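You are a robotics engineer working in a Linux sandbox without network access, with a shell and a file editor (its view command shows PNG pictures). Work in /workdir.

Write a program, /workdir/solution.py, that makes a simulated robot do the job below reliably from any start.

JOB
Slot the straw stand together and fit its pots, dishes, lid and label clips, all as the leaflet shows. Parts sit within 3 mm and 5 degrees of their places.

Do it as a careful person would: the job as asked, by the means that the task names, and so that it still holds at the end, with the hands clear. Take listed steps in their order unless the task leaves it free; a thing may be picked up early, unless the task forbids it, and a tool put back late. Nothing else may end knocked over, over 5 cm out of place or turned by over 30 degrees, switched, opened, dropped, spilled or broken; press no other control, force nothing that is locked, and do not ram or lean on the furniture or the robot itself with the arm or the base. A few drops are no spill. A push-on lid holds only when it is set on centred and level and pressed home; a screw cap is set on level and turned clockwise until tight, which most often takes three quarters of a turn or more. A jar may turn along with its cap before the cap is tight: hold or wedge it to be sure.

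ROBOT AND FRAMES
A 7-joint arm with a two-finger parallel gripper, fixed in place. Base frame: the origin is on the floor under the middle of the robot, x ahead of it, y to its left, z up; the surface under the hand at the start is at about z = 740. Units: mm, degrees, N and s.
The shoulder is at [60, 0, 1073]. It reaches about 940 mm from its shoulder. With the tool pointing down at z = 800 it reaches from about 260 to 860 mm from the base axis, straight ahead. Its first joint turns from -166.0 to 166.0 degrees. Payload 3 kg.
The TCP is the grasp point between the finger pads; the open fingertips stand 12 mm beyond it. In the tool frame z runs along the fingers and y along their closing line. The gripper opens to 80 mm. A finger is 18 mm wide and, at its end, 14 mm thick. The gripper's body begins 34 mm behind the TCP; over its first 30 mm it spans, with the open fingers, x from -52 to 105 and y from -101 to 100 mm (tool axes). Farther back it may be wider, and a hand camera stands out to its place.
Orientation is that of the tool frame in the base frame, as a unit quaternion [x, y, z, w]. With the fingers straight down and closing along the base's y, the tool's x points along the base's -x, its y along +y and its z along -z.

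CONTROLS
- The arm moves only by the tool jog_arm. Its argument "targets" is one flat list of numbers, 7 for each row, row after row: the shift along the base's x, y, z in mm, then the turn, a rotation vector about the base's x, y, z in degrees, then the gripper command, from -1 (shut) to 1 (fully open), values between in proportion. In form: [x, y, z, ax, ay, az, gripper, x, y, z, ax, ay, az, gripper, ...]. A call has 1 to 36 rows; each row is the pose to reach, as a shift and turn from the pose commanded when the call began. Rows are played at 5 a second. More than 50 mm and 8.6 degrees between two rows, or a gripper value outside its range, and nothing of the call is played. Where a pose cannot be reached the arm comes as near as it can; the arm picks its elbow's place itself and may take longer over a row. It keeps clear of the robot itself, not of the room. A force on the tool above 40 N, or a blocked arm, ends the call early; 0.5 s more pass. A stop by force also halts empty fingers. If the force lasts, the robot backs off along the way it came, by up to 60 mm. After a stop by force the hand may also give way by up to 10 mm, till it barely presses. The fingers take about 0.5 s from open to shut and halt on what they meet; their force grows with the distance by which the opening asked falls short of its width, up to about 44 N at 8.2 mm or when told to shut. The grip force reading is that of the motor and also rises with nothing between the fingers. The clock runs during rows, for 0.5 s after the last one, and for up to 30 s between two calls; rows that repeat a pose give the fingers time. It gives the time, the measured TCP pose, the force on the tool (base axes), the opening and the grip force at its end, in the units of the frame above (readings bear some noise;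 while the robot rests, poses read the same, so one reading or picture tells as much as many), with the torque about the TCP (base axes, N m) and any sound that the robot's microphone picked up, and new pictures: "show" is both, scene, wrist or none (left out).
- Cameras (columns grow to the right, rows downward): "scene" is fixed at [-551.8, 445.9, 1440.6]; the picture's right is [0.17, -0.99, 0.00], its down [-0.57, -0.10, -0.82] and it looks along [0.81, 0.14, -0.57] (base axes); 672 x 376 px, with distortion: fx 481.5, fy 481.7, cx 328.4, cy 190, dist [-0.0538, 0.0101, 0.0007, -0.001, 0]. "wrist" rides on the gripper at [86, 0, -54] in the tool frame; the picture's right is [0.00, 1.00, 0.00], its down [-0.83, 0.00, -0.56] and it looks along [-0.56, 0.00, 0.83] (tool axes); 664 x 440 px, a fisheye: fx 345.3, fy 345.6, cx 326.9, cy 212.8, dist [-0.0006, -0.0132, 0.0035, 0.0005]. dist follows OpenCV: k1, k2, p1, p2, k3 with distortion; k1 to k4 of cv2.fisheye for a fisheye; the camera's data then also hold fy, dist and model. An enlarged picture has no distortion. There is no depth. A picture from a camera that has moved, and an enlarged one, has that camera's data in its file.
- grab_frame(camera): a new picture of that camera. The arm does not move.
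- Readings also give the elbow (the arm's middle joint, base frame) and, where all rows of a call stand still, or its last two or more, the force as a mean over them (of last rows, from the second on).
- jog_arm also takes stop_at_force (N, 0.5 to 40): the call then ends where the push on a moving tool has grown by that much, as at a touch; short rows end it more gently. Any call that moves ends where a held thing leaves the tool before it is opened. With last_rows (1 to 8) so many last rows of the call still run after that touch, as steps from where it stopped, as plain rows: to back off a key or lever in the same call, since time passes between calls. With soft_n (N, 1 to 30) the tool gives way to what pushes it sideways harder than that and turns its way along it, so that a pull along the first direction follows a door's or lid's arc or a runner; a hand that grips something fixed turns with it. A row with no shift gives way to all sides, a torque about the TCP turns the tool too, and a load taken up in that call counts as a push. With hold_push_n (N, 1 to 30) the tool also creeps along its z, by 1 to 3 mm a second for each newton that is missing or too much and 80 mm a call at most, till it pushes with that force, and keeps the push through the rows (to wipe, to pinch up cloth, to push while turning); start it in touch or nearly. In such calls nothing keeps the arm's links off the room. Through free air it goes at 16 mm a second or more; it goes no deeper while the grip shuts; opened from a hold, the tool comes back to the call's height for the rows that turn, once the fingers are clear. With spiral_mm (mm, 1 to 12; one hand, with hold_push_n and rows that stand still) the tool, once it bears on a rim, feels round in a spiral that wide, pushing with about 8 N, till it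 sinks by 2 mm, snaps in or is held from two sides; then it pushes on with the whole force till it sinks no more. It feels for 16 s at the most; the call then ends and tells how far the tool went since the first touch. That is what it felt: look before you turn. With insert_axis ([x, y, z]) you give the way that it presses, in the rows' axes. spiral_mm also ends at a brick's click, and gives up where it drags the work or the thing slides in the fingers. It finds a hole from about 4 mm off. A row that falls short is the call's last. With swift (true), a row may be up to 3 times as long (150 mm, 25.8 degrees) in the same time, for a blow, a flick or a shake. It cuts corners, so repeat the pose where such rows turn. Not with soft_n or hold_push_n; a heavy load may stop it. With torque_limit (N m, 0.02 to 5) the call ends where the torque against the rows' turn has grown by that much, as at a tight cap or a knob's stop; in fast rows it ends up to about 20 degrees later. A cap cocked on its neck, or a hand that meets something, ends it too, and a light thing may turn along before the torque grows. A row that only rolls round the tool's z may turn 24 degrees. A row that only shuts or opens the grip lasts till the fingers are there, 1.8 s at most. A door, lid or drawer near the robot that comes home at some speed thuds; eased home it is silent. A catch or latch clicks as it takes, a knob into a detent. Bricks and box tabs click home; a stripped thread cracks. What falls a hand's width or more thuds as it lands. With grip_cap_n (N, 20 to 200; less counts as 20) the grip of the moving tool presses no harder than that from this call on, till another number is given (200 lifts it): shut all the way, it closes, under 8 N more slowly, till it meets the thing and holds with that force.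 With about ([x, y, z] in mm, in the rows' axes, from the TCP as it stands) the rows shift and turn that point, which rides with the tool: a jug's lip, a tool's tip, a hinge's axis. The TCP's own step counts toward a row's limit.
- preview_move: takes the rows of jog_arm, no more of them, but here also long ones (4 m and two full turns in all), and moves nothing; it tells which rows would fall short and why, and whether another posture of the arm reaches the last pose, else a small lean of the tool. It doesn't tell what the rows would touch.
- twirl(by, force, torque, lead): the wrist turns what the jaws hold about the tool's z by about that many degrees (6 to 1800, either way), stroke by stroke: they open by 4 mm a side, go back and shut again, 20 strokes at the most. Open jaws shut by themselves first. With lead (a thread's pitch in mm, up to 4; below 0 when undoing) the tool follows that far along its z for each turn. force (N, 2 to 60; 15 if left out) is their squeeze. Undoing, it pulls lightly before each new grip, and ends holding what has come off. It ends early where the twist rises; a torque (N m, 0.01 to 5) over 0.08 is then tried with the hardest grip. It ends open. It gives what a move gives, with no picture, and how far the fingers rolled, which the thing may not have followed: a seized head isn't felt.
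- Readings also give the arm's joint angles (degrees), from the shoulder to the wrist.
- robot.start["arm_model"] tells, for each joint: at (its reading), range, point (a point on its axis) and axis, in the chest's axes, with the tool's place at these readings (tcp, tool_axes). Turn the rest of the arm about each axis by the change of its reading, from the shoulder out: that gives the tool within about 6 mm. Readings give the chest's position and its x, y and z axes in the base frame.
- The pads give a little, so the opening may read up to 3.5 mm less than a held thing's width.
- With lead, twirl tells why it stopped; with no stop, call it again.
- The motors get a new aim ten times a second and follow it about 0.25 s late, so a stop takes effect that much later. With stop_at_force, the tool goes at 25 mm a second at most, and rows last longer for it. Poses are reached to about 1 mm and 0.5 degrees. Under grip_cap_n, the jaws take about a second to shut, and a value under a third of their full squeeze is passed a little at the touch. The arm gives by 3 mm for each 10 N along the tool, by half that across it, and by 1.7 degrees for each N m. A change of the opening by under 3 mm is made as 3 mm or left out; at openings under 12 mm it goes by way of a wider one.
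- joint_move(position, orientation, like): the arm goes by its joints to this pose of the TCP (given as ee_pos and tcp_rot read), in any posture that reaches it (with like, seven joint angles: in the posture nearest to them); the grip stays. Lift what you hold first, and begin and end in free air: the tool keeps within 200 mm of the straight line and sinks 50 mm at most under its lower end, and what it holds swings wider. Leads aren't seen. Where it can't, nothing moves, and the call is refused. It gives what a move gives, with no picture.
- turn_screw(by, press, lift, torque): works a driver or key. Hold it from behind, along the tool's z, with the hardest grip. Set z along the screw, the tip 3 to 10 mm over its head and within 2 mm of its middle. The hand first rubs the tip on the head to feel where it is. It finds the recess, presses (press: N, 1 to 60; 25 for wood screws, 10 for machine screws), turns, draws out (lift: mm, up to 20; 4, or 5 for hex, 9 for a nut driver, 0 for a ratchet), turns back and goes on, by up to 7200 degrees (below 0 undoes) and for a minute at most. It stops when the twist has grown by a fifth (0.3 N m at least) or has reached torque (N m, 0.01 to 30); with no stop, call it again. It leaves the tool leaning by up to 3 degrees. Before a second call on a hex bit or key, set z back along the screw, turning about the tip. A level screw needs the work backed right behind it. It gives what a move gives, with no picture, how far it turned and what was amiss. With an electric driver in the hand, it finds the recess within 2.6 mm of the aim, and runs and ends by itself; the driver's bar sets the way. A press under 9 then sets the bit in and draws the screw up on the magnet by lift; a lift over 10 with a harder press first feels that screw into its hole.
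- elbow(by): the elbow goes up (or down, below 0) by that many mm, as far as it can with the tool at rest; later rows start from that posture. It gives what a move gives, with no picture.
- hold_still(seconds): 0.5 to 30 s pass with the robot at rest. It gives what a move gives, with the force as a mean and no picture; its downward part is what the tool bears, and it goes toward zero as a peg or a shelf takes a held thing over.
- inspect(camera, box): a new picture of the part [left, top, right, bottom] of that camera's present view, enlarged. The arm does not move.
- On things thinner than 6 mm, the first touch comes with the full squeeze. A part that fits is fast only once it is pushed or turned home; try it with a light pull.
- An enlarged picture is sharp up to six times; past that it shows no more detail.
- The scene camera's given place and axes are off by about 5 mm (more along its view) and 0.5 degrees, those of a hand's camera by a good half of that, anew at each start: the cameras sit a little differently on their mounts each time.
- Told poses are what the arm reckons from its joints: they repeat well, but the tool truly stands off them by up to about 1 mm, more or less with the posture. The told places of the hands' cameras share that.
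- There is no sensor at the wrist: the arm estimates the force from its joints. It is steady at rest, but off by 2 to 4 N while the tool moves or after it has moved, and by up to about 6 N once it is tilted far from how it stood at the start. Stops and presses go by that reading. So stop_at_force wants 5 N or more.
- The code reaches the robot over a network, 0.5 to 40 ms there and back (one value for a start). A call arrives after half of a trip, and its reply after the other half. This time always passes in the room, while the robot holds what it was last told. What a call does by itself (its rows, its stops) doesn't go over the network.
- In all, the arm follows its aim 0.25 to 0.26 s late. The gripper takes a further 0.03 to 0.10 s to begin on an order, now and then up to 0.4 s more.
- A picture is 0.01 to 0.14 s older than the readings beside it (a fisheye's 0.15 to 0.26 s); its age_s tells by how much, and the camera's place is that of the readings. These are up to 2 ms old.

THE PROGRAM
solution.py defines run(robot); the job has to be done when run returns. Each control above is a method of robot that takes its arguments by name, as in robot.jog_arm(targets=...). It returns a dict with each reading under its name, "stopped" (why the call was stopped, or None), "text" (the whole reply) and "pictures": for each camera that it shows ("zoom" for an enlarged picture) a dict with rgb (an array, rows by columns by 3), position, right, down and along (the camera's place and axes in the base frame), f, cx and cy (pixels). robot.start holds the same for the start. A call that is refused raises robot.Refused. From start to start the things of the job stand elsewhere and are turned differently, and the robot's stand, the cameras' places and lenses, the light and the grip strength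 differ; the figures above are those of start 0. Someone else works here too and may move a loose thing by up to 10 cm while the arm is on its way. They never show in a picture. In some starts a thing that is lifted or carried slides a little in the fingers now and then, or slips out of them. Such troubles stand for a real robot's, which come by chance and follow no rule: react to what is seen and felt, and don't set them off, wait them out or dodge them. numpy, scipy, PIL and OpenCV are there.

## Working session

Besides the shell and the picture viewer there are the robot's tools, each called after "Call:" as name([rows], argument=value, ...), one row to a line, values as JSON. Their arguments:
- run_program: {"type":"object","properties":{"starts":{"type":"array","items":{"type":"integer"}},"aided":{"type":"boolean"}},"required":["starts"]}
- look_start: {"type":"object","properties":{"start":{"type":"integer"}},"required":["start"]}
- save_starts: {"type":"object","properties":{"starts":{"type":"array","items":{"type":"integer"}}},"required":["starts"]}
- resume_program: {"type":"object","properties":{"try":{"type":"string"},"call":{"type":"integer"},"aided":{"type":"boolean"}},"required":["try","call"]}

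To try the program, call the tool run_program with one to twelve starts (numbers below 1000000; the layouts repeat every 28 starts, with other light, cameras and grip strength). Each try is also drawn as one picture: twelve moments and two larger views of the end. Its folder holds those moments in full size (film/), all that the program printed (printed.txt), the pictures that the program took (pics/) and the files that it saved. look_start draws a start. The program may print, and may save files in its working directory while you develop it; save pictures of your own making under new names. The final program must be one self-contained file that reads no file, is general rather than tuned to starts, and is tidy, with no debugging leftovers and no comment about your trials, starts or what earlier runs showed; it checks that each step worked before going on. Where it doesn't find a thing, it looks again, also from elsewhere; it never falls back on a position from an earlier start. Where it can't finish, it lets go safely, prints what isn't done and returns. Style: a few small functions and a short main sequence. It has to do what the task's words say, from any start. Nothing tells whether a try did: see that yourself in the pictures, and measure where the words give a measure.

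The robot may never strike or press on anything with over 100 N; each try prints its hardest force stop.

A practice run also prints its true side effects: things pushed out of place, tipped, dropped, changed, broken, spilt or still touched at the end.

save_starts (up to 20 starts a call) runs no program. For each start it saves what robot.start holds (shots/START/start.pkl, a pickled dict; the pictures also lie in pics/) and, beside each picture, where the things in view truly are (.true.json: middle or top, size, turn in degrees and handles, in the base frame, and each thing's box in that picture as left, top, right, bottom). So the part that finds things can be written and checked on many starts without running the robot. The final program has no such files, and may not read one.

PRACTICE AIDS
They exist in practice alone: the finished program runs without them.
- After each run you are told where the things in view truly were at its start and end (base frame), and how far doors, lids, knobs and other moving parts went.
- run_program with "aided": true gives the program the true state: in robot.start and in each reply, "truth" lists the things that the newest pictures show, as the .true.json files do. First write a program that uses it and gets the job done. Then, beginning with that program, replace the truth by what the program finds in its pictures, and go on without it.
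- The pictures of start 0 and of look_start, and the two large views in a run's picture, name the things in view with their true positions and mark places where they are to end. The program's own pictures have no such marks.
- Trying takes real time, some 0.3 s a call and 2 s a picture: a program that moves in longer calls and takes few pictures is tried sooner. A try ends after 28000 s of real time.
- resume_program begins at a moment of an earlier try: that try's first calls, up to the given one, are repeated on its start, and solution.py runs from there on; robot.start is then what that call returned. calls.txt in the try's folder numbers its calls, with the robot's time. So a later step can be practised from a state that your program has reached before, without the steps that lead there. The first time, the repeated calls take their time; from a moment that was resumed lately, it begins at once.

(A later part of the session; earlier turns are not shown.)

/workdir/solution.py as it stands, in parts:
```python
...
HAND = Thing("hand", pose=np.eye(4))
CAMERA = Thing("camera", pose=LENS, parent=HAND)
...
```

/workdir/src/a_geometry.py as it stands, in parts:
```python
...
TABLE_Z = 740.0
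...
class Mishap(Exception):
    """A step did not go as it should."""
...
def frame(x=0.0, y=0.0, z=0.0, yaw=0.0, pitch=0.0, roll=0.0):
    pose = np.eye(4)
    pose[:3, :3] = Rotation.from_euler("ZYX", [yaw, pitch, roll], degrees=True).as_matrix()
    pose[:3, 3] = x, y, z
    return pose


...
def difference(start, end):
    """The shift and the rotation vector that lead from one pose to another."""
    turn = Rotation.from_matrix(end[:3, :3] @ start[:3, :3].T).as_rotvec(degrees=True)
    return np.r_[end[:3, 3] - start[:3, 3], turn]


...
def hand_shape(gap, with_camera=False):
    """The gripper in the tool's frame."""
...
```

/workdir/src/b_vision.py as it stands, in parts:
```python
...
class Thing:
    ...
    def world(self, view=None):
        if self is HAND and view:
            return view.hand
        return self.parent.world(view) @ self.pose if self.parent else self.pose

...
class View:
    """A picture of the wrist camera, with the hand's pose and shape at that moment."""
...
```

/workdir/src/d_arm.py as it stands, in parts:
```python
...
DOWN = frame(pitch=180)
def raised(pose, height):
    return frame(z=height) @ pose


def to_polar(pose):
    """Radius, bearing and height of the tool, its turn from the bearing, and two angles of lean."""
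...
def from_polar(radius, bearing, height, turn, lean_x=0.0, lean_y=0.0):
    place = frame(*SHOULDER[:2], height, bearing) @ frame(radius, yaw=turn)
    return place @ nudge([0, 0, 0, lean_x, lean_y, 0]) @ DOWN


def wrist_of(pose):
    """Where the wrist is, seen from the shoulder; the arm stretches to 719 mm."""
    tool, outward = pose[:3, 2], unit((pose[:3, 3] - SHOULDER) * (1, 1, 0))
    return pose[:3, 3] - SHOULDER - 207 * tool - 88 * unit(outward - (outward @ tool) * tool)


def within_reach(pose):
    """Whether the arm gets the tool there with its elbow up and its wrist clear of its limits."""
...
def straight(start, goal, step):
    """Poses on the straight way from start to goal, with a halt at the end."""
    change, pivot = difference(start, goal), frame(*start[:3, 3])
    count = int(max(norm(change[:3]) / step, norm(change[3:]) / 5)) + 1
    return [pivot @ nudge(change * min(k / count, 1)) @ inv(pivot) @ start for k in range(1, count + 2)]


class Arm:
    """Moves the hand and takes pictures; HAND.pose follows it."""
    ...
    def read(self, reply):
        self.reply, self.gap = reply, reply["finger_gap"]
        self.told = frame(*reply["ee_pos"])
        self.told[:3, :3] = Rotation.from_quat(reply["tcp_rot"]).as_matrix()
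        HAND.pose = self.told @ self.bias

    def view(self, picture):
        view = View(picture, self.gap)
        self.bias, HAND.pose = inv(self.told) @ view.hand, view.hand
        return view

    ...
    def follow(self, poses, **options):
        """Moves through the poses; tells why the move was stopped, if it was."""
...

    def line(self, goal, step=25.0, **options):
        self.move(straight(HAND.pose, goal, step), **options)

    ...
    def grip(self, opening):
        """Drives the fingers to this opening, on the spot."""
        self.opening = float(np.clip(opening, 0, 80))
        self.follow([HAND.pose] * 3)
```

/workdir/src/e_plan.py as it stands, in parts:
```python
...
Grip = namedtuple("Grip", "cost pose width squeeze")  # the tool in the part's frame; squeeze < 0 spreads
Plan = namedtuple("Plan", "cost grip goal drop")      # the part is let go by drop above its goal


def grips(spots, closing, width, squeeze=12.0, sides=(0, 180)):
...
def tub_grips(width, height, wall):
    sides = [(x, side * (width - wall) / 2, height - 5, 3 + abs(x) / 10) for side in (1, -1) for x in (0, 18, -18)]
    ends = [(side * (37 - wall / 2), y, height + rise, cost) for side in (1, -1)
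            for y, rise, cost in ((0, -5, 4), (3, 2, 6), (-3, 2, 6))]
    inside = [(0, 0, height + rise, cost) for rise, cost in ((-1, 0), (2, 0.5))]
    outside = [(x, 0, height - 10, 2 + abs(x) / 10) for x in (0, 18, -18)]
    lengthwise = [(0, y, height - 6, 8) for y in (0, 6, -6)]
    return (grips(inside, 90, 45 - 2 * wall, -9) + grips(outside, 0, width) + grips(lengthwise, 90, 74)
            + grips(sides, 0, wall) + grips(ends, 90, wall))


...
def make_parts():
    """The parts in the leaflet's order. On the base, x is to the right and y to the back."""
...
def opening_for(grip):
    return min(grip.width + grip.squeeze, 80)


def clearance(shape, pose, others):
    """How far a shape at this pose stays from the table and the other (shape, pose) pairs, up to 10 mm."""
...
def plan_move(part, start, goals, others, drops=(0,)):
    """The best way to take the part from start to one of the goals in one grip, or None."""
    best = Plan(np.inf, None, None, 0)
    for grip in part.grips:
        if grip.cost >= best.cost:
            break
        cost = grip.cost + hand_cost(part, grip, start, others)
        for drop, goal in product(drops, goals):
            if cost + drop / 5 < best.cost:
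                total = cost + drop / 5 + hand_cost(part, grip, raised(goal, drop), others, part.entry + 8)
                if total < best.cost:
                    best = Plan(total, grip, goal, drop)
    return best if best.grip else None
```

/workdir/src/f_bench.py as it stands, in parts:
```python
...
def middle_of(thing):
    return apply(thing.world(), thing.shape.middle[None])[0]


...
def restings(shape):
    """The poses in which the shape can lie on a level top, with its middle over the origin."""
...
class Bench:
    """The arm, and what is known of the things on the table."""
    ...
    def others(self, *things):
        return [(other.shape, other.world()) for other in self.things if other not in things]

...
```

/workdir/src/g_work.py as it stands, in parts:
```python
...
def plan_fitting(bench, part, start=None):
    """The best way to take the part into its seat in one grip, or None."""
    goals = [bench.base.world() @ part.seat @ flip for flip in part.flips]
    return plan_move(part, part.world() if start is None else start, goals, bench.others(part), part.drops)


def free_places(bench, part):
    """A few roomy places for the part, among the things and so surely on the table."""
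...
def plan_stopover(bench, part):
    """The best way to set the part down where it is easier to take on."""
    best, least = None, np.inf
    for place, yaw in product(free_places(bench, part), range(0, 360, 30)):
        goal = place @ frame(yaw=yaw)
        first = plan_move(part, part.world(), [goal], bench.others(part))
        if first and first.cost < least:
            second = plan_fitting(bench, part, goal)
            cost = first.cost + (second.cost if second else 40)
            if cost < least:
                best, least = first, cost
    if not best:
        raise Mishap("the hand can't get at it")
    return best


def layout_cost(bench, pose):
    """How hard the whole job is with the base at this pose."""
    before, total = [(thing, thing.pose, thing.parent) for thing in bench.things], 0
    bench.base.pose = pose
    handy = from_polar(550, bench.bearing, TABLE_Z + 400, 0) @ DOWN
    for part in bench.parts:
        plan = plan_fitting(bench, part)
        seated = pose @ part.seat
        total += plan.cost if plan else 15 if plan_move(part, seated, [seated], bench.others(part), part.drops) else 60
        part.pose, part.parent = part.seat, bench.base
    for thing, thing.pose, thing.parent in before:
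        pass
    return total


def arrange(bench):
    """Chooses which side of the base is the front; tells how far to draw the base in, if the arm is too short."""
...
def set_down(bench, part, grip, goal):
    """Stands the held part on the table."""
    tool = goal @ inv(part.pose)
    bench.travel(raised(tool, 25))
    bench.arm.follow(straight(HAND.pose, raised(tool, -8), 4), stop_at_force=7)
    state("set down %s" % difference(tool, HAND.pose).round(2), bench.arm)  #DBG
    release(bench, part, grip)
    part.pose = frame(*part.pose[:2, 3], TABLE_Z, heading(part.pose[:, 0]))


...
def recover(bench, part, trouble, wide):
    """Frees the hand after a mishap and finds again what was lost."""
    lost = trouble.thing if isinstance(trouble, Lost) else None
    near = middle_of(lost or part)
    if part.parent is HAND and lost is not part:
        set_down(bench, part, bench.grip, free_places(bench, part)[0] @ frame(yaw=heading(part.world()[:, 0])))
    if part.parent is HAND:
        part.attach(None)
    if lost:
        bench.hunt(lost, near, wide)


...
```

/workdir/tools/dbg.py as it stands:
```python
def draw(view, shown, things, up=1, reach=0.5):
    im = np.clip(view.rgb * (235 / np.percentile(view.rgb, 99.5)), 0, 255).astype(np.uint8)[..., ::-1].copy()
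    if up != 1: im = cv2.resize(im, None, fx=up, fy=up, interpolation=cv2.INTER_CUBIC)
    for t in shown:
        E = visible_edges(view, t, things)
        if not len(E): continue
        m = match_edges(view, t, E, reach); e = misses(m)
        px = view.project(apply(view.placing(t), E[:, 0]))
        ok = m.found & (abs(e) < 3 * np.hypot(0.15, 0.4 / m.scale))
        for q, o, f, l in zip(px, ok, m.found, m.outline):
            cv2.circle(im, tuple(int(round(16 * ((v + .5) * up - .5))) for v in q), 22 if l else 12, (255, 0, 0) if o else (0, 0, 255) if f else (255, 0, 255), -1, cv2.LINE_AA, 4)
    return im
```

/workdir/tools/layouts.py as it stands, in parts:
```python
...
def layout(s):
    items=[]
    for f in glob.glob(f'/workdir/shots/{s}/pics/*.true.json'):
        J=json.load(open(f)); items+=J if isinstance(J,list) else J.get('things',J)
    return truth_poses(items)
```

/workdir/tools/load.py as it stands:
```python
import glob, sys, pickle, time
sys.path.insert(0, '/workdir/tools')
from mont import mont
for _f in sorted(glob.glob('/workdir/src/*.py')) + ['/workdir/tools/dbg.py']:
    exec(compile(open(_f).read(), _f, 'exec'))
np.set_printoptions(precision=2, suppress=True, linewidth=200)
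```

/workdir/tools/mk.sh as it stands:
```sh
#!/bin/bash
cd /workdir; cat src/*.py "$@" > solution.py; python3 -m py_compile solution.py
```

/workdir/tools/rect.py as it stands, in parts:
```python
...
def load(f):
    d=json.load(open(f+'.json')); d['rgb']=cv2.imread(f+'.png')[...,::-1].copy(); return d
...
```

```bash
cd /workdir && python3 - <<'E'
p='/workdir/src/d_arm.py'; s=open(p).read()
s=s.replace('''    def line(self, goal''','''    def feel(self, poses, force):
        """Moves through the poses until something pushes back with this force."""
        stopped = self.follow(poses, stop_at_force=force)
        if stopped and "force" not in stopped:
            raise Mishap(stopped)

    def line(self, goal''')
open(p,'w').write(s)
p='/workdir/src/g_work.py'; s=open(p).read()
s=s.replace('''    lost = trouble.thing if isinstance(trouble, Lost) else None
    near = middle_of(lost or part)
''','''    lost = trouble.thing if isinstance(trouble, Lost) else None
    if part.parent is HAND and abs(bench.arm.gap - bench.grip.width) > 4.5:
        lost = part
    near = middle_of(lost or part)
''')
s=s.replace("    bench.arm.follow(straight(HAND.pose, raised(tool, -8), 4), stop_at_force=7)","    bench.arm.feel(straight(HAND.pose, raised(tool, -8), 4), 7)")
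s=s.replace('''    handy = from_polar(550, bench.bearing, TABLE_Z + 400, 0) @ DOWN
''','')
open(p,'w').write(s)
E
cat > tools/dev.py <<'E'


# ---- development aids
import pickle, time, traceback
np.set_printoptions(precision=2, suppress=True, linewidth=200)
COUNT, BENCH, STATES, SEEN_AT, CLOCK = [0], [], {}, {}, {}
def log(*words):
    print('    ', *words, flush=True)
def note(tag, share, change, view, shown, bench):
    print('  %3d %s %s %.2f %s t=%.0f' % (view.number, tag, shown[0].name, share, np.round(change, 2), bench.arm.reply['time_s']), flush=True)
    cv2.imwrite('d%03d_%s.jpg' % (view.number, tag.split()[0]), draw(view, shown, bench.things))
def state(tag, arm):
    r = arm.reply
    print('      ', tag, 'F', r['contact_force'], 'gap', r['finger_gap'], 'j', np.round(r['joint angles']).astype(int).tolist(), (r['stopped'] or '')[:18], flush=True)
class Proxy:
    def __init__(self, robot):
        self.robot, self.start, self.Refused, self.calls = robot, robot.start, robot.Refused, 0
        self.truth(robot.start)
    def truth(self, r):
        for t in r.get('truth', []):
            old = SEEN_AT.setdefault(t['name'], []); c = np.array(t['centre'] + [t['yaw'], t['tilt']])
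            k = min(range(len(old)), key=lambda k: norm(old[k][:3] - c[:3])) if old else None
            if k is None or (norm(old[k][:3] - c[:3]) > 30 and len(old) < {'cross panel': 3, 'sugar dish': 2}.get(t['name'], 1)): old.append(c)
            elif norm(old[k][:3] - c[:3]) > 4 or abs(old[k][4] - c[4]) > 2:
                if norm(c[:3] - r['ee_pos']) > 90 or c[4] > 3: print('   TRUTH', t['name'], old[k], '->', c, 't=%.0f' % r['time_s'])
                old[k] = c
    def __getattr__(self, name):
        def call(**kw):
            t0 = time.time(); r = getattr(self.robot, name)(**kw); self.calls += 1
            CLOCK[name] = CLOCK.get(name, 0) + time.time() - t0
            extra = [l for l in r['text'].split('\n') if any(w in l for w in ('sound', 'heard', 'micro', 'click', 'thud'))]
            if extra or (r['stopped'] and 'changed by as much' not in r['stopped']): print('   EVENT call', self.calls, 't=%.0f' % r['time_s'], r['stopped'], extra, r['ee_pos'], 'gap', r['finger_gap'])
            if r['pictures']: self.truth(r); COUNT[0] += 1; self.last = r
            return r
        return call
_view, _init, _run = Arm.view, Bench.__init__, run
def view_hook(self, picture):
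    v = _view(self, picture); v.number = COUNT[0]
    if BENCH:
        b = BENCH[0]; every = [b.base, b.leaflet] + b.rests + b.parts
        STATES[v.number] = dict(picture={k: x for k, x in picture.items() if k != 'rgb'}, gap=self.gap, camera=CAMERA.pose, cast=View.cast, hand=HAND.pose, call=self.robot.calls,
            things=[(t.pose, 'hand' if t.parent is HAND else every.index(t.parent) if t.parent else None, t in b.things) for t in every], truth=self.robot.last.get('truth'))
    return v
def init_hook(self, robot):
    _init(self, robot); BENCH.append(self)
Arm.view, Bench.__init__ = view_hook, init_hook
def run(robot):
    t0 = time.time()
    try: _run(Proxy(robot))
    except Exception: traceback.print_exc(); print(traceback.format_exc())
    pickle.dump(STATES, open('states.pkl', 'wb'))
    print('real %.0f s' % (time.time() - t0), {k: round(v) for k, v in CLOCK.items()})
    print('\n' * 12)
E
cat > tools/mkdev.sh <<'E'
#!/bin/bash
cd /workdir; tools/mk.sh tools/dbg.py tools/dev.py "$@"
E
chmod +x tools/mkdev.sh; tools/mkdev.sh
cat >> tools/load.py <<'E'
def log(*w): print('    ', *w)
def note(tag, share, change, view, shown, bench): print('  ', tag, shown[0].name, round(share, 2), np.round(change, 2))
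E
cat > tools/t11.py <<'E'
exec(open('tools/load.py').read()); exec(open('tools/layouts.py').read())
class R: pass
def offline_bench(s):
    r=R(); r.start=pickle.load(open(f'shots/{s%28}/start.pkl','rb')); return Bench(r)
def truth_bench(s):
    b=offline_bench(s); T=layout(s); b.base.pose=T['base'][0]
    for t in b.rests: t.pose=T[t.name][0]
    for p in b.parts[6:]: p.pose=T[p.name].pop(0) if T.get(p.name) else frame(0,-600,740)
    b.things=[b.base]+b.rests+b.parts
    return b
if __name__=='__main__':
  for p in make_parts()[::3]+make_parts()[10:12]: print(p.name,[ (r[2,:3].round(1).tolist(),r[2,3].round()) for r in restings(p.shape)])
  for s in map(int,sys.argv[1:]):
    b=truth_bench(s); t0=time.time(); shift=arrange(b); print(s,None if shift is None else difference(np.eye(4),shift),'%.0fs'%(time.time()-t0))
    for k,p in enumerate(b.parts):
        if not plan_fitting(b,p):
            t0=time.time(); w=plan_stopover(b,p); p.pose=w.goal; p.parent=None; v=plan_fitting(b,p)
            print('   stopover',p.name,round(w.cost,1),w.grip.width,to_polar(w.grip.pose)[5],to_polar(w.goal)[:2].round(),v and round(v.cost,1),'%.0fs'%(time.time()-t0))
        if k==0 and shift is not None: b.base.pose=b.base.pose@shift
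        p.pose,p.parent=p.seat,b.base
E
OMP_NUM_THREADS=1 python3 tools/t11.py 1 7 9 10 15 17 19
```

```text
panel [([0.4, 0.0, -0.9], np.float64(76.0)), ([0.0, 1.0, 0.0], np.float64(4.0)), ([0.0, 0.0, 1.0], np.float64(-0.0)), ([-0.0, -1.0, 0.0], np.float64(4.0)), ([-1.0, 0.0, 0.0], np.float64(67.0))]
tall board [([1.0, 0.0, 0.0], np.float64(102.0)), ([0.0, 1.0, 0.0], np.float64(4.0)), ([0.0, 0.0, 1.0], np.float64(-0.0)), ([-0.0, 0.0, -1.0], np.float64(120.0)), ([-0.0, -1.0, 0.0], np.float64(4.0)), ([-1.0, 0.0, 0.0], np.float64(102.0))]
green pot [([1.0, 0.0, 0.0], np.float64(35.0)), ([0.0, 1.0, 0.0], np.float64(24.0)), ([0.0, 0.0, 1.0], np.float64(-0.0)), ([-0.0, 0.0, -1.0], np.float64(100.0)), ([-0.0, -1.0, 0.0], np.float64(24.0)), ([-1.0, 0.0, 0.0], np.float64(35.0))]
dish [([1.0, 0.0, 0.0], np.float64(35.0)), ([0.0, 1.0, 0.0], np.float64(16.0)), ([0.0, 0.0, 1.0], np.float64(-0.0)), ([-0.0, 0.0, -1.0], np.float64(46.0)), ([-0.0, -1.0, 0.0], np.float64(16.0)), ([-1.0, 0.0, 0.0], np.float64(35.0))]
yellow clip [([1.0, 0.0, 0.0], np.float64(31.0)), ([0.0, 1.0, 0.0], np.float64(7.0)), ([0.0, 0.0, 1.0], np.float64(-0.0)), ([-0.0, 0.0, -1.0], np.float64(34.0)), ([-0.0, -1.0, 0.0], np.float64(7.0)), ([-1.0, 0.0, 0.0], np.float64(31.0))]
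lid [([0.0, 0.9, -0.5], np.float64(21.0)), ([0.0, 0.0, 1.0], np.float64(-0.0)), ([-0.0, 0.0, -1.0], np.float64(29.0)), ([-0.0, -0.9, -0.5], np.float64(21.0))]
green clip [([1.0, 0.0, 0.0], np.float64(31.0)), ([0.0, 1.0, 0.0], np.float64(7.0)), ([0.0, 0.0, 1.0], np.float64(-0.0)), ([-0.0, 0.0, -1.0], np.float64(34.0)), ([-0.0, -1.0, 0.0], np.float64(7.0)), ([-1.0, 0.0, 0.0], np.float64(31.0))]
     arrange 0 43.5
     arrange 0 43.9
1 None 7s
   stopover dish 2.7 39.6 14.999999999999998 [599.  60.] 4.5 26s
     arrange 0 32.1
     arrange 0 36.7
7 None 5sTraceback (most recent call last):
  File "/workdir/tools/t11.py", line 17, in <module>
    t0=time.time(); w=plan_stopover(b,p); p.pose=w.goal; p.parent=None; v=plan_fitting(b,p)
                      ~~~~~~~~~~~~~^^^^^
  File "/workdir/src/g_work.py", line 34, in plan_stopover
    raise Mishap("the hand can't get at it")
Mishap: the hand can't get at it
```

```bash
cd /workdir && cat > /tmp/c.py <<'E'
__name__='x'; exec(open('tools/t11.py').read())
b=truth_bench(7)
for d in b.parts[8:10]:
  P=d.pose
  if to_polar(P)[0]>850:
    R=sorted(((norm(wrist_of(P@g.pose)),g) for g in d.grips),key=lambda x:x[0])
    for st,g in R[:40]:
        c=clearance(hand_shape(opening_for(g),True),P@g.pose,[(d.shape,P)])
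        if c>1: print(round(st),g.width,g.pose[:3,3],to_polar(P@g.pose).round(),round(c,1),within_reach(P@g.pose),round(clearance(hand_shape(opening_for(g),True),P@g.pose,b.others(d)),1))
E
python3 /tmp/c.py
```

```text
707 2.7 [-35.65  -3.    48.  ] [876.  31. 788. 205.  -0.  40.] 1.6 False 10
707 2.7 [-35.65  -3.    48.  ] [876.  31. 788.  25.  -0. -40.] 1.6 True 10
712 2.7 [-35.65  -3.    48.  ] [876.  31. 788.  25.   0. -35.] 1.8 True 10
712 2.7 [-35.65  -3.    48.  ] [876.  31. 788. 205.  -0.  35.] 1.8 False 10
717 74 [ 0. -6. 40.] [889.  28. 780. 208.  -0.  50.] 2.9 False 9.4
719 2.7 [-35.65  -3.    48.  ] [876.  31. 788.  25.  -0. -30.] 2.7 False 10
719 2.7 [-35.65  -3.    48.  ] [876.  31. 788. 205.  -0.  30.] 2.7 False 10
719 74 [ 0. -6. 40.] [889.  28. 780. 208.  -0.  45.] 3.0 False 10
720 39.6 [ 0.  0. 48.] [894.  29. 788. 207.  -0.  50.] 1.0 False 10
722 74 [ 0.  0. 40.] [894.  29. 780. 207.  -0.  50.] 2.4 False 10
723 74 [ 0. -6. 40.] [889.  28. 780. 208.  -0.  40.] 2.9 False 10
723 74 [ 0. -6. 40.] [889.  28. 780.  28.  -0. -40.] 2.9 False 8.6
```

```bash
cd /workdir && python3 - <<'E'
p='/workdir/src/e_plan.py'; s=open(p).read()
s=s.replace("((0, -5, 4), (3, 2, 6), (-3, 2, 6))","((0, -5, 4), (3.5, 3.5, 6), (-3.5, 3.5, 6))")
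open(p,'w').write(s)
p='/workdir/src/g_work.py'; s=open(p).read()
a=s.index('    best, least = None, np.inf\n'); b=s.index('def layout_cost')
s=s[:a]+'''    for place in free_places(bench, part):
        goals = [place @ frame(yaw=yaw) for yaw in range(0, 360, 30)]
        costs = np.array([(plan_fitting(bench, part, goal) or NO_PLAN).cost for goal in goals])
        for slack in (0.5, 4, np.inf):
            plan = plan_move(part, part.world(), np.array(goals)[costs <= costs.min() + slack], bench.others(part))
            if plan:
                return plan
    raise Mishap("the hand can't get at it")


'''+s[b:]
open(p,'w').write(s)
p='/workdir/src/e_plan.py'; s=open(p).read()
s=s.replace("    best = Plan(np.inf, None, None, 0)\n","    best = NO_PLAN\n")
s=s.replace('''by drop above its goal
''','''by drop above its goal
NO_PLAN = Plan(np.inf, None, None, 0)
''')
open(p,'w').write(s)
E
python3 /tmp/c.py | head -8; sed -i '/restings/d' tools/t11.py; OMP_NUM_THREADS=1 python3 tools/t11.py 1 7 9 10 15 17 19
```

```text
700 2.7 [-35.65  -3.5   49.5 ] [875.  31. 790. 205.  -0.  50.] 1.2 False 10
702 2.7 [-35.65  -3.5   49.5 ] [875.  31. 790.  25.   0. -45.] 1.4 True 8.5
702 2.7 [-35.65  -3.5   49.5 ] [875.  31. 790. 205.  -0.  45.] 1.4 False 10
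706 2.7 [-35.65  -3.5   49.5 ] [875.  31. 790. 205.  -0.  40.] 2.3 False 10
706 2.7 [-35.65  -3.5   49.5 ] [875.  31. 790.  25.  -0. -40.] 2.3 True 10
711 2.7 [-35.65  -3.5   49.5 ] [875.  31. 790.  25.   0. -35.] 2.3 True 10
711 2.7 [-35.65  -3.5   49.5 ] [875.  31. 790. 205.  -0.  35.] 2.3 False 10
717 74 [ 0. -6. 40.] [889.  28. 780. 208.  -0.  50.] 2.9 False 9.4
     arrange 0 43.5
     arrange 0 43.9
1 None 7s
   stopover dish 2.7 39.6 14.999999999999998 [580.  64.] 4.5 10s
     arrange 0 32.1
     arrange 0 36.7
7 None 5s
   stopover dish 14.9 2.7 -35.0 [695.  19.] 4.5 15s
     arrange 0 209.0
     arrange 0 248.3
     arrange 20.0 48.5
     arrange 20.0 226.2
     arrange 23.0 54.1
     arrange 23.0 168.8
9 [ -9.04 -42.04   0.     0.     0.     0.  ] 31s
     arrange 0 50.7
     arrange 0 34.9
10 None 6s
   stopover lid 2.3 17.4 -5.0 [673.  17.] 9.4 9s
     arrange 0 48.3
     arrange 0 40.1
15 None 8s
   stopover dish 2.3 36 4.999999999999999 [788.  40.] 4.5 5s
     arrange 0 37.0
     arrange 0 36.1
17 None 5s
   stopover dish 3.2 36 -14.999999999999998 [529.   6.] 4.5 8s
     arrange 0 36.2
     arrange 0 36.2
19 None 5s
   stopover dish 6.4 36 29.999999999999993 [504.  27.] 4.5 7s
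```

```bash
cd /workdir && tools/mkdev.sh
```

```text
(no output)
```

Call:
run_program(starts=[3,1,7,9], aided=true)

```text
start 3: the program ran to its end; ended at 121 s after 50 calls; force stops 0; side effects: stand panel0 is still touched; picture: runs/012_start3/film.png
truly, at the start (base frame, mm): stand base middle [577.0, 435.0, 749.0], turned 52.0 degrees; cross panel middle [305.0, 586.0, 798.0], turned -38.0 degrees; low slotted board middle [750.0, 162.0, 766.0], turned -33.0 degrees; cross panel middle [346.0, 554.0, 798.0], turned -38.0 degrees; medium slotted board middle [778.0, 205.0, 781.0], turned -33.0 degrees; cross panel middle [388.0, 522.0, 798.0], turned -38.0 degrees; tall slotted board middle [806.0, 249.0, 808.0], turned -33.0 degrees; green straw pot middle [140.0, 639.0, 790.0], turned -29.0 degrees; sugar dish middle [674.0, 38.0, 763.0], turned -103.0 degrees; green label clip middle [196.0, 571.0, 757.0], turned 48.0 degrees; yellow straw pot middle [414.0, 327.0, 790.0], turned 59.0 degrees; sugar dish middle [601.0, 177.0, 763.0], turned -176.0 degrees; yellow label clip middle [506.0, 586.0, 757.0], turned -80.0 degrees; dish lid middle [495.0, 245.0, 754.0], turned 6.0 degrees; board rest middle [778.0, 205.0, 751.0], turned -33.0 degrees
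truly, at the end (base frame, mm): stand base middle [577.0, 435.0, 749.0], turned 52.0 degrees; cross panel middle [576.0, 434.0, 949.0], turned -128.0 degrees; low slotted board middle [750.0, 162.0, 766.0], turned -33.0 degrees; cross panel middle [346.0, 554.0, 798.0], turned -38.0 degrees; medium slotted board middle [778.0, 205.0, 781.0], turned -33.0 degrees; cross panel middle [388.0, 522.0, 798.0], turned -38.0 degrees; tall slotted board middle [806.0, 249.0, 808.0], turned -33.0 degrees; green straw pot middle [140.0, 639.0, 790.0], turned -29.0 degrees; sugar dish middle [674.0, 38.0, 763.0], turned -103.0 degrees; green label clip middle [196.0, 571.0, 757.0], turned 48.0 degrees; yellow straw pot middle [414.0, 327.0, 790.0], turned 59.0 degrees; sugar dish middle [601.0, 177.0, 763.0], turned -176.0 degrees; yellow label clip middle [506.0, 586.0, 757.0], turned -80.0 degrees; dish lid middle [495.0, 245.0, 754.0], turned 6.0 degrees; panel rest middle [346.0, 554.0, 751.0], turned 52.0 degrees; board rest middle [778.0, 205.0, 751.0], turned -33.0 degrees
st recent call last):
  File "solution.py", line 1195, in run
    try: _run(Proxy(robot))
         ~~~~^^^^^^^^^^^^^^
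  File "solution.py", line 1124, in run
    install(bench, part, None if done else shift)
    ~~~~~~~^^^^^^^^^^^^^^^^^^^^^^^^^^^^^^^^^^^^^^
  File "solution.py", line 1087, in install
    insert(bench, part, seat, plan.drop)
    ~~~~~~^^^^^^^^^^^^^^^^^^^^^^^^^^^^^^
  File "solution.py", line 1051, in insert
    bench.sight(part)
    ~~~~~~~~~~~^^^^^^
  File "solution.py", line 916, in sight
    view, before = self.arm.look(outline(part, self.base)), part.pose
                   ~~~~~~~~~~~~~^^^^^^^^^^^^^^^^^^^^^^^^^^
  File "solution.py", line 577, in look
    return self.view(self.robot.inspect(camera="wrist", box=corners)["pictures"]["zoom"])
                     ~~~~~~~~~~~~~~~~~~^^^^^^^^^^^^^^^^^^^^^^^^^^^^^
  File "solution.py", line 1179, in call
    if r['pictures']: self.truth(r); COUNT[0] += 1; self.last = r
                      ~~~~~~~~~~^^^
  File "solution.py", line 1171, in truth
    if norm(c[:3] - r['ee_pos']) > 90 or c[4] > 3: print('   TRUTH', t['name'], old[k], '->', c, 't=%.0f' % r['time_s'])
                    ~^^^^^^^^^^
KeyError: 'ee_pos'
Traceback (most recent call last):
  File "solution.py", line 1195, in run
    try: _run(Proxy(robot))
         ~~~~^^^^^^^^^^^^^^
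  File "solution.py", line 1124, in run
    install(bench, part, None if done else shift)
    ~~~~~~~^^^^^^^^^^^^^^^^^^^^^^^^^^^^^^^^^^^^^^
  File "solution.py", line 1087, in install
    insert(bench, part, seat, plan.drop)
    ~~~~~~^^^^^^^^^^^^^^^^^^^^^^^^^^^^^^
  File "solution.py", line 1051, in insert
    bench.sight(part)
    ~~~~~~~~~~~^^^^^^
  File "solution.py", line 916, in sight
    view, before = self.arm.look(outline(part, self.base)), part.pose
                   ~~~~~~~~~~~~~^^^^^^^^^^^^^^^^^^^^^^^^^^
  File "solution.py", line 577, in look
    return self.view(self.robot.inspect(camera="wrist", box=corners)["pictures"]["zoom"])
                     ~~~~~~~~~~~~~~~~~~^^^^^^^^^^^^^^^^^^^^^^^^^^^^^
  File "solution.py", line 1179, in call
    if r['pictures']: self.truth(r); COUNT[0] += 1; self.last = r
                      ~~~~~~~~~~^^^
  File "solution.py", line 1171, in truth
    if norm(c[:3] - r['ee_pos']) > 90 or c[4] > 3: print('   TRUTH', t['name'], old[k], '->', c, 't=%.0f' % r['time_s'])
                    ~^^^^^^^^^^
KeyError: 'ee_pos'

real 231 s {'jog_arm': 111, 'hold_still': 21, 'grab_frame': 13, 'inspect': 11}

start 1: the program ran to its end; ended at 116 s after 50 calls; force stops 0; side effects: stand panel0 is still touched; picture: runs/012_start1/film.png
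truly, at the start (base frame, mm): stand base middle [548.0, 436.0, 749.0], turned -43.0 degrees; cross panel middle [365.0, 700.0, 798.0], turned -23.0 degrees; low slotted board middle [677.0, 196.0, 766.0], turned -35.0 degrees; cross panel middle [413.0, 679.0, 798.0], turned -23.0 degrees; medium slotted board middle [707.0, 239.0, 781.0], turned -35.0 degrees; cross panel middle [461.0, 659.0, 798.0], turned -23.0 degrees; tall slotted board middle [737.0, 281.0, 808.0], turned -35.0 degrees; green straw pot middle [295.0, 519.0, 790.0], turned -55.0 degrees; sugar dish middle [722.0, 474.0, 763.0], turned -95.0 degrees; green label clip middle [239.0, 606.0, 757.0], turned -154.0 degrees; yellow straw pot middle [301.0, 824.0, 790.0], turned -102.0 degrees; sugar dish middle [364.0, 384.0, 763.0], turned 173.0 degrees; yellow label clip middle [209.0, 685.0, 757.0], turned 62.0 degrees; dish lid middle [436.0, 330.0, 754.0], turned 65.0 degrees
truly, at the end (base frame, mm): stand base middle [548.0, 436.0, 749.0], turned -43.0 degrees; cross panel middle [546.0, 436.0, 949.0], turned -43.0 degrees; low slotted board middle [677.0, 196.0, 766.0], turned -35.0 degrees; cross panel middle [413.0, 679.0, 798.0], turned -23.0 degrees; medium slotted board middle [707.0, 239.0, 781.0], turned -35.0 degrees; cross panel middle [461.0, 659.0, 798.0], turned -23.0 degrees; tall slotted board middle [737.0, 281.0, 808.0], turned -35.0 degrees; green straw pot middle [295.0, 519.0, 790.0], turned -55.0 degrees; sugar dish middle [722.0, 474.0, 763.0], turned -95.0 degrees; green label clip middle [239.0, 606.0, 757.0], turned -154.0 degrees; yellow straw pot middle [301.0, 824.0, 790.0], turned -102.0 degrees; sugar dish middle [364.0, 384.0, 763.0], turned 173.0 degrees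; yellow label clip middle [209.0, 685.0, 757.0], turned 62.0 degrees; dish lid middle [436.0, 330.0, 754.0], turned 65.0 degrees; board rest middle [707.0, 239.0, 751.0], turned -35.0 degrees; panel rest middle [413.0, 679.0, 751.0], turned 67.0 degrees
st recent call last):
  File "solution.py", line 1195, in run
    try: _run(Proxy(robot))
         ~~~~^^^^^^^^^^^^^^
  File "solution.py", line 1124, in run
    install(bench, part, None if done else shift)
    ~~~~~~~^^^^^^^^^^^^^^^^^^^^^^^^^^^^^^^^^^^^^^
  File "solution.py", line 1087, in install
    insert(bench, part, seat, plan.drop)
    ~~~~~~^^^^^^^^^^^^^^^^^^^^^^^^^^^^^^
  File "solution.py", line 1051, in insert
    bench.sight(part)
    ~~~~~~~~~~~^^^^^^
  File "solution.py", line 916, in sight
    view, before = self.arm.look(outline(part, self.base)), part.pose
                   ~~~~~~~~~~~~~^^^^^^^^^^^^^^^^^^^^^^^^^^
  File "solution.py", line 577, in look
    return self.view(self.robot.inspect(camera="wrist", box=corners)["pictures"]["zoom"])
                     ~~~~~~~~~~~~~~~~~~^^^^^^^^^^^^^^^^^^^^^^^^^^^^^
  File "solution.py", line 1179, in call
    if r['pictures']: self.truth(r); COUNT[0] += 1; self.last = r
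                      ~~~~~~~~~~^^^
  File "solution.py", line 1171, in truth
    if norm(c[:3] - r['ee_pos']) > 90 or c[4] > 3: print('   TRUTH', t['name'], old[k], '->', c, 't=%.0f' % r['time_s'])
                    ~^^^^^^^^^^
KeyError: 'ee_pos'
Traceback (most recent call last):
  File "solution.py", line 1195, in run
    try: _run(Proxy(robot))
         ~~~~^^^^^^^^^^^^^^
  File "solution.py", line 1124, in run
    install(bench, part, None if done else shift)
    ~~~~~~~^^^^^^^^^^^^^^^^^^^^^^^^^^^^^^^^^^^^^^
  File "solution.py", line 1087, in install
    insert(bench, part, seat, plan.drop)
    ~~~~~~^^^^^^^^^^^^^^^^^^^^^^^^^^^^^^
  File "solution.py", line 1051, in insert
    bench.sight(part)
    ~~~~~~~~~~~^^^^^^
  File "solution.py", line 916, in sight
    view, before = self.arm.look(outline(part, self.base)), part.pose
                   ~~~~~~~~~~~~~^^^^^^^^^^^^^^^^^^^^^^^^^^
  File "solution.py", line 577, in look
    return self.view(self.robot.inspect(camera="wrist", box=corners)["pictures"]["zoom"])
                     ~~~~~~~~~~~~~~~~~~^^^^^^^^^^^^^^^^^^^^^^^^^^^^^
  File "solution.py", line 1179, in call
    if r['pictures']: self.truth(r); COUNT[0] += 1; self.last = r
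                      ~~~~~~~~~~^^^
  File "solution.py", line 1171, in truth
    if norm(c[:3] - r['ee_pos']) > 90 or c[4] > 3: print('   TRUTH', t['name'], old[k], '->', c, 't=%.0f' % r['time_s'])
                    ~^^^^^^^^^^
KeyError: 'ee_pos'

real 237 s {'jog_arm': 111, 'hold_still': 21, 'grab_frame': 13, 'inspect': 10}

start 7: the program ran to its end; ended at 112 s after 49 calls; force stops 0; side effects: stand panel0 is still touched; picture: runs/012_start7/film.png
truly, at the start (base frame, mm): stand base middle [598.0, 344.0, 749.0], turned 139.0 degrees; cross panel middle [389.0, 537.0, 798.0], turned -42.0 degrees; low slotted board middle [744.0, 96.0, 766.0], turned -52.0 degrees; cross panel middle [427.0, 502.0, 798.0], turned -42.0 degrees; medium slotted board middle [785.0, 129.0, 781.0], turned -52.0 degrees; cross panel middle [466.0, 467.0, 798.0], turned -42.0 degrees; tall slotted board middle [825.0, 161.0, 808.0], turned -52.0 degrees; green straw pot middle [266.0, 471.0, 790.0], turned -87.0 degrees; sugar dish middle [451.0, 252.0, 763.0], turned -137.0 degrees; green label clip middle [574.0, 568.0, 757.0], turned -29.0 degrees; yellow straw pot middle [453.0, 653.0, 790.0], turned -139.0 degrees; sugar dish middle [845.0, 428.0, 763.0], turned -34.0 degrees; yellow label clip middle [387.0, 352.0, 757.0], turned -11.0 degrees; dish lid middle [568.0, 186.0, 754.0], turned 144.0 degrees; panel rest middle [427.0, 502.0, 751.0], turned 48.0 degrees
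truly, at the end (base frame, mm): stand base middle [598.0, 344.0, 749.0], turned 139.0 degrees; cross panel middle [598.0, 342.0, 948.0], turned -41.0 degrees; low slotted board middle [744.0, 96.0, 766.0], turned -52.0 degrees; cross panel middle [427.0, 502.0, 798.0], turned -42.0 degrees; medium slotted board middle [785.0, 129.0, 781.0], turned -52.0 degrees; cross panel middle [466.0, 467.0, 798.0], turned -42.0 degrees; tall slotted board middle [825.0, 161.0, 808.0], turned -52.0 degrees; green straw pot middle [266.0, 471.0, 790.0], turned -87.0 degrees; sugar dish middle [451.0, 252.0, 763.0], turned -137.0 degrees; green label clip middle [574.0, 568.0, 757.0], turned -29.0 degrees; yellow straw pot middle [453.0, 653.0, 790.0], turned -139.0 degrees; sugar dish middle [845.0, 428.0, 763.0], turned -34.0 degrees; yellow label clip middle [387.0, 352.0, 757.0], turned -11.0 degrees; dish lid middle [568.0, 186.0, 754.0], turned 144.0 degrees; panel rest middle [427.0, 502.0, 751.0], turned 48.0 degrees; board rest middle [785.0, 129.0, 751.0], turned -52.0 degrees
st recent call last):
  File "solution.py", line 1195, in run
    try: _run(Proxy(robot))
         ~~~~^^^^^^^^^^^^^^
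  File "solution.py", line 1124, in run
    install(bench, part, None if done else shift)
    ~~~~~~~^^^^^^^^^^^^^^^^^^^^^^^^^^^^^^^^^^^^^^
  File "solution.py", line 1087, in install
    insert(bench, part, seat, plan.drop)
    ~~~~~~^^^^^^^^^^^^^^^^^^^^^^^^^^^^^^
  File "solution.py", line 1051, in insert
    bench.sight(part)
    ~~~~~~~~~~~^^^^^^
  File "solution.py", line 916, in sight
    view, before = self.arm.look(outline(part, self.base)), part.pose
                   ~~~~~~~~~~~~~^^^^^^^^^^^^^^^^^^^^^^^^^^
  File "solution.py", line 577, in look
    return self.view(self.robot.inspect(camera="wrist", box=corners)["pictures"]["zoom"])
                     ~~~~~~~~~~~~~~~~~~^^^^^^^^^^^^^^^^^^^^^^^^^^^^^
  File "solution.py", line 1179, in call
    if r['pictures']: self.truth(r); COUNT[0] += 1; self.last = r
                      ~~~~~~~~~~^^^
  File "solution.py", line 1171, in truth
    if norm(c[:3] - r['ee_pos']) > 90 or c[4] > 3: print('   TRUTH', t['name'], old[k], '->', c, 't=%.0f' % r['time_s'])
                    ~^^^^^^^^^^
KeyError: 'ee_pos'
Traceback (most recent call last):
  File "solution.py", line 1195, in run
    try: _run(Proxy(robot))
         ~~~~^^^^^^^^^^^^^^
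  File "solution.py", line 1124, in run
    install(bench, part, None if done else shift)
    ~~~~~~~^^^^^^^^^^^^^^^^^^^^^^^^^^^^^^^^^^^^^^
  File "solution.py", line 1087, in install
    insert(bench, part, seat, plan.drop)
    ~~~~~~^^^^^^^^^^^^^^^^^^^^^^^^^^^^^^
  File "solution.py", line 1051, in insert
    bench.sight(part)
    ~~~~~~~~~~~^^^^^^
  File "solution.py", line 916, in sight
    view, before = self.arm.look(outline(part, self.base)), part.pose
                   ~~~~~~~~~~~~~^^^^^^^^^^^^^^^^^^^^^^^^^^
  File "solution.py", line 577, in look
    return self.view(self.robot.inspect(camera="wrist", box=corners)["pictures"]["zoom"])
                     ~~~~~~~~~~~~~~~~~~^^^^^^^^^^^^^^^^^^^^^^^^^^^^^
  File "solution.py", line 1179, in call
    if r['pictures']: self.truth(r); COUNT[0] += 1; self.last = r
                      ~~~~~~~~~~^^^
  File "solution.py", line 1171, in truth
    if norm(c[:3] - r['ee_pos']) > 90 or c[4] > 3: print('   TRUTH', t['name'], old[k], '->', c, 't=%.0f' % r['time_s'])
                    ~^^^^^^^^^^
KeyError: 'ee_pos'

real 235 s {'jog_arm': 106, 'hold_still': 23, 'grab_frame': 13, 'inspect': 10}

start 9: the program ran to its end; ended at 123 s after 54 calls; force stops 0; side effects: stand panel0 is still touched; picture: runs/012_start9/film.png
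truly, at the start (base frame, mm): stand base middle [823.0, -178.0, 749.0], turned -91.0 degrees; cross panel middle [779.0, 130.0, 798.0], turned -84.0 degrees; low slotted board middle [674.0, -442.0, 766.0], turned -70.0 degrees; cross panel middle [784.0, 79.0, 798.0], turned -84.0 degrees; medium slotted board middle [723.0, -424.0, 781.0], turned -70.0 degrees; cross panel middle [790.0, 27.0, 798.0], turned -84.0 degrees; tall slotted board middle [772.0, -407.0, 808.0], turned -70.0 degrees; green straw pot middle [754.0, 293.0, 790.0], turned -177.0 degrees; sugar dish middle [583.0, -261.0, 763.0], turned -69.0 degrees; green label clip middle [608.0, -86.0, 757.0], turned 56.0 degrees; yellow straw pot middle [620.0, 64.0, 790.0], turned 102.0 degrees; sugar dish middle [589.0, -401.0, 763.0], turned 89.0 degrees; yellow label clip middle [813.0, 212.0, 757.0], turned -65.0 degrees; dish lid middle [661.0, -181.0, 754.0], turned 112.0 degrees
truly, at the end (base frame, mm): stand base middle [823.0, -178.0, 749.0], turned -91.0 degrees; cross panel middle [821.0, -178.0, 949.0], turned -92.0 degrees; low slotted board middle [674.0, -442.0, 766.0], turned -70.0 degrees; cross panel middle [784.0, 79.0, 798.0], turned -84.0 degrees; medium slotted board middle [723.0, -424.0, 781.0], turned -70.0 degrees; cross panel middle [790.0, 27.0, 798.0], turned -84.0 degrees; tall slotted board middle [772.0, -407.0, 808.0], turned -70.0 degrees; sugar dish middle [583.0, -261.0, 763.0], turned -69.0 degrees; green label clip middle [608.0, -86.0, 757.0], turned 56.0 degrees; yellow straw pot middle [620.0, 64.0, 790.0], turned 102.0 degrees; sugar dish middle [589.0, -401.0, 763.0], turned 89.0 degrees; yellow label clip middle [813.0, 212.0, 757.0], turned -65.0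 degrees; dish lid middle [661.0, -181.0, 754.0], turned 112.0 degrees; panel rest middle [784.0, 79.0, 751.0], turned 6.0 degrees; board rest middle [723.0, -424.0, 751.0], turned -70.0 degrees
st recent call last):
  File "solution.py", line 1195, in run
    try: _run(Proxy(robot))
         ~~~~^^^^^^^^^^^^^^
  File "solution.py", line 1124, in run
    install(bench, part, None if done else shift)
    ~~~~~~~^^^^^^^^^^^^^^^^^^^^^^^^^^^^^^^^^^^^^^
  File "solution.py", line 1087, in install
    insert(bench, part, seat, plan.drop)
    ~~~~~~^^^^^^^^^^^^^^^^^^^^^^^^^^^^^^
  File "solution.py", line 1051, in insert
    bench.sight(part)
    ~~~~~~~~~~~^^^^^^
  File "solution.py", line 916, in sight
    view, before = self.arm.look(outline(part, self.base)), part.pose
                   ~~~~~~~~~~~~~^^^^^^^^^^^^^^^^^^^^^^^^^^
  File "solution.py", line 577, in look
    return self.view(self.robot.inspect(camera="wrist", box=corners)["pictures"]["zoom"])
                     ~~~~~~~~~~~~~~~~~~^^^^^^^^^^^^^^^^^^^^^^^^^^^^^
  File "solution.py", line 1179, in call
    if r['pictures']: self.truth(r); COUNT[0] += 1; self.last = r
                      ~~~~~~~~~~^^^
  File "solution.py", line 1171, in truth
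    if norm(c[:3] - r['ee_pos']) > 90 or c[4] > 3: print('   TRUTH', t['name'], old[k], '->', c, 't=%.0f' % r['time_s'])
                    ~^^^^^^^^^^
KeyError: 'ee_pos'
Traceback (most recent call last):
  File "solution.py", line 1195, in run
    try: _run(Proxy(robot))
         ~~~~^^^^^^^^^^^^^^
  File "solution.py", line 1124, in run
    install(bench, part, None if done else shift)
    ~~~~~~~^^^^^^^^^^^^^^^^^^^^^^^^^^^^^^^^^^^^^^
  File "solution.py", line 1087, in install
    insert(bench, part, seat, plan.drop)
    ~~~~~~^^^^^^^^^^^^^^^^^^^^^^^^^^^^^^
  File "solution.py", line 1051, in insert
    bench.sight(part)
    ~~~~~~~~~~~^^^^^^
  File "solution.py", line 916, in sight
    view, before = self.arm.look(outline(part, self.base)), part.pose
                   ~~~~~~~~~~~~~^^^^^^^^^^^^^^^^^^^^^^^^^^
  File "solution.py", line 577, in look
    return self.view(self.robot.inspect(camera="wrist", box=corners)["pictures"]["zoom"])
                     ~~~~~~~~~~~~~~~~~~^^^^^^^^^^^^^^^^^^^^^^^^^^^^^
  File "solution.py", line 1179, in call
    if r['pictures']: self.truth(r); COUNT[0] += 1; self.last = r
                      ~~~~~~~~~~^^^
  File "solution.py", line 1171, in truth
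    if norm(c[:3] - r['ee_pos']) > 90 or c[4] > 3: print('   TRUTH', t['name'], old[k], '->', c, 't=%.0f' % r['time_s'])
                    ~^^^^^^^^^^
KeyError: 'ee_pos'

real 256 s {'jog_arm': 118, 'hold_still': 19, 'grab_frame': 12, 'inspect': 10}
```

```bash
cd /workdir && sed -i "s/c\[:3\] - r\['ee_pos'\]/c[:3] - HAND.pose[:3, 3]/; s/'t=%.0f' % r\['time_s'\])$/'pic', COUNT[0])/; s/traceback.print_exc(); print(traceback.format_exc())/print(traceback.format_exc())/; s/print('\\\\n' \* 12)/print(' ' * 3000)/" tools/dev.py && grep -n "pic', COUNT\|3000" tools/dev.py | cut -c1-100; for s in 3 1 7 9; do echo "--- $s"; sed '/Traceback/,$d' runs/012_start$s/printed.txt | cut -c1-160; done
```

```text
25:                if norm(c[:3] - HAND.pose[:3, 3]) > 90 or c[4] > 3: print('   TRUTH', t['name'], 
53:    print(' ' * 3000)
--- 3
     search board rest [0.55 0.37 0.33 0.33] [744.  16. 740.]
     search panel rest [0.36 0.26 0.24 0.22] [621.  62. 740.]
     search base [0.6  0.59 0.31 0.31] [673.  40. 740.]
   10 calibrated base 0.90 [ 5.15  1.89 -8.93  0.25 -0.19 -0.02] t=66
     search panel rest [0.52 0.36 0.32 0.2 ] [622.  62. 740.]
     search board rest [0.71 0.39 0.36 0.34] [747.  16. 740.]
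     search green pot [0.89 0.88 0.29 0.28] [644.  83. 740.]
     search yellow pot [0.7  0.69 0.3  0.25] [481.  42. 740.]
     search lid [0.7  0.69 0.45 0.44] [500.  29. 740.]
     search green clip [0.77 0.74 0.27 0.25] [586.  76. 740.]
     search yellow clip [0.8  0.79] [737.  52. 740.]
     search leaflet [0.24 0.21 0.21 0.21] [854.  66. 740.]
     search dish [0.89 0.89 0.88 0.88] [616.   3. 740.]
     search dish [0.88 0.88 0.38 0.38] [569.  18. 740.]
     arrange 0 37.6
     arrange 0 21.9
     refresh panel rest 0.94 [-1.53  0.92 -0.32]
     refresh green pot 0.78 [-2.5  -0.84 -0.81]
     refresh yellow pot 0.9 [-1.24 -0.14 -1.25]
     refresh lid 0.73 [-1.77  1.56 -0.  ]
     refresh green clip 1.0 [-1.6   0.11 -0.58]
     == panel True 0.0 8 0.0 [18.  0. 73.] 0 [651.  67. 821. 165.  -0.   0.] [678.  38. 821. 103.   0.   0.]
   14 measured panel 1.00 [-0.32 -0.21  0.09 -0.02  0.02  0.08] t=109
       gripped F [0.8, -1.4, 1.2] gap 8.0 j [27, 50, 45, 100, -45, 50, -140] 
--- 1
     search board rest [0.67 0.46 0.38 0.37] [694.  20. 740.]
     search panel rest [0.54 0.27 0.25 0.24] [768.  62. 740.]
     search base [0.73 0.73 0.36 0.35] [657.  42. 740.]
   10 calibrated base 0.98 [-3.64 -1.26  7.67 -0.28 -0.07  0.12] t=65
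     search panel rest [0.65 0.31 0.3  0.28] [765.  62. 740.]
     search board rest [0.72 0.48 0.42 0.4 ] [691.  20. 740.]
     search green pot [0.86 0.86 0.33 0.32] [570.  66. 740.]
     search yellow pot [0.78 0.78 0.33 0.32] [859.  74. 740.]
     search lid [0.73 0.73 0.29 0.27] [501.  41. 740.]
     search green clip [0.76 0.76 0.27 0.24] [632.  73. 740.]
     search yellow clip [0.75 0.71] [701.  78. 740.]
     search leaflet [0.18 0.18 0.17 0.17] [861.  60. 740.]
     search dish [0.82 0.81 0.78 0.77] [491.  52. 740.]
     search dish [0.78 0.77 0.31 0.28] [815.  35. 740.]
     arrange 0 127.5
     arrange 0 61.7
     refresh panel rest 0.9 [-0.21 -0.23 -0.19]
     refresh yellow pot 0.95 [-0.55  0.24 -0.69]
     refresh yellow clip 1.0 [-1.03 -1.23  0.13]
     == panel True 3.7 8 -10.0 [12.  0. 73.] 0 [775.  66. 821.   0.   0. -10.] [666.  42. 821.   5.   0. -10.]
   14 measured panel 1.00 [-0.01  0.4   0.08  0.   -0.01  0.09] t=105
       gripped F [0.3, -0.2, 0.2] gap 8.0 j [68, 54, -2, 75, 3, 40, -2] 
--- 7
     search board rest [0.54 0.38 0.38 0.34] [735.  10. 740.]
     search panel rest [0.53 0.36 0.3  0.21] [622.  54. 740.]
     search base [0.96 0.96 0.47 0.44] [638.  33. 740.]
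   10 calibrated base 0.89 [ 1.42  0.67 -0.29  0.27  0.24  0.06] t=64
     search panel rest [0.53 0.35 0.31 0.22] [623.  54. 740.]
     search board rest [0.55 0.39 0.38 0.34] [737.  10. 740.]
     search green pot [0.93 0.92 0.32 0.25] [515.  66. 740.]
     search yellow pot [0.73 0.7  0.25 0.23] [764.  59. 740.]
     search lid [0.72 0.71 0.47 0.46] [542.  20. 740.]
     search green clip [0.74 0.73 0.3  0.28] [767.  48. 740.]
     search yellow clip [0.57 0.57 0.15 0.13] [482.  47. 740.]
     search leaflet [0.22 0.21 0.21 0.2 ] [799.  59. 740.]
     search dish [0.74 0.73 0.69 0.69] [896.  29. 740.]
     search dish [0.69 0.69 0.37 0.37] [466.  33. 740.]
     arrange 0 66.4
     arrange 0 72.1
     refresh base 0.99 [ 1.46 -0.62 -0.02]
     refresh panel rest 0.92 [-0.71  0.24 -0.03]
     refresh yellow pot 0.78 [-0.85 -0.47 -0.5 ]
     refresh green clip 1.0 [-1.45 -0.45  0.27]
     refresh dish 0.98 [ 0.85  0.03 -0.59]
     == panel True 3.0 8 0.0 [12.  0. 73.] 0 [642.  58. 821. -11.  -0.   0.] [650.  33. 821.  16.  -0.  -0.]
   14 measured panel 1.00 [ 0.45  0.41  0.07 -0.    0.    0.09] t=102
       gripped F [1.2, -2.8, 1.4] gap 8.0 j [65, 36, -7, 106, 7, 38, 6] 
--- 9
     search board rest [0.76 0.46 0.46 0.44] [797. -33. 740.]
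     search panel rest [0.53 0.32 0.3  0.28] [737.   6. 740.]
     search base [0.82 0.82 0.41 0.41] [793. -14. 740.]
   10 calibrated base 0.93 [-2.35  4.46  1.61 -0.1   0.02 -0.08] t=72
     search panel rest [0.53 0.32 0.31 0.28] [731.   6. 740.]
     search board rest [0.74 0.45 0.45 0.44] [790. -33. 740.]
     search green pot [0.71 0.69 0.3  0.28] [756.  23. 740.]
     search yellow pot [0.66 0.65 0.27 0.27] [566.   6. 740.]
     search lid [0.73 0.71 0.42 0.41] [630. -17. 740.]
     search green clip [0.6  0.6  0.29 0.26] [557.  -9. 740.]
     search yellow clip [0.73 0.72] [785.  15. 740.]
     search leaflet [0.2  0.19 0.19 0.19] [860.   8. 740.]
     search dish [0.91 0.91 0.82 0.81] [666. -37. 740.]
     search dish [0.82 0.81 0.35 0.33] [586. -27. 740.]
     arrange 0 297.8
     arrange 0 214.2
     arrange 20.0 215.4
     arrange 20.0 68.6
     arrange 23.0 217.8
     arrange 23.0 82.0
     refresh panel rest 0.91 [-3.81  1.39 -0.47]
     refresh green pot 0.82 [-1.91  2.13  0.04]
     refresh yellow clip 1.0 [-3.53  1.21 -0.46]
     == panel True 3.7 8 -10.0 [12.  0. 73.] 0 [742.  10. 821.  -5.  -0. -10.] [795. -13. 821.  11.  -0. -10.]
   14 measured panel 1.00 [0.12 0.88 0.16 0.02 0.   0.09] t=112
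       gripped F [-2.9, 1.2, -0.6] gap 8.1 j [27, 50, -20, 86, 23, 37, -7] 
```

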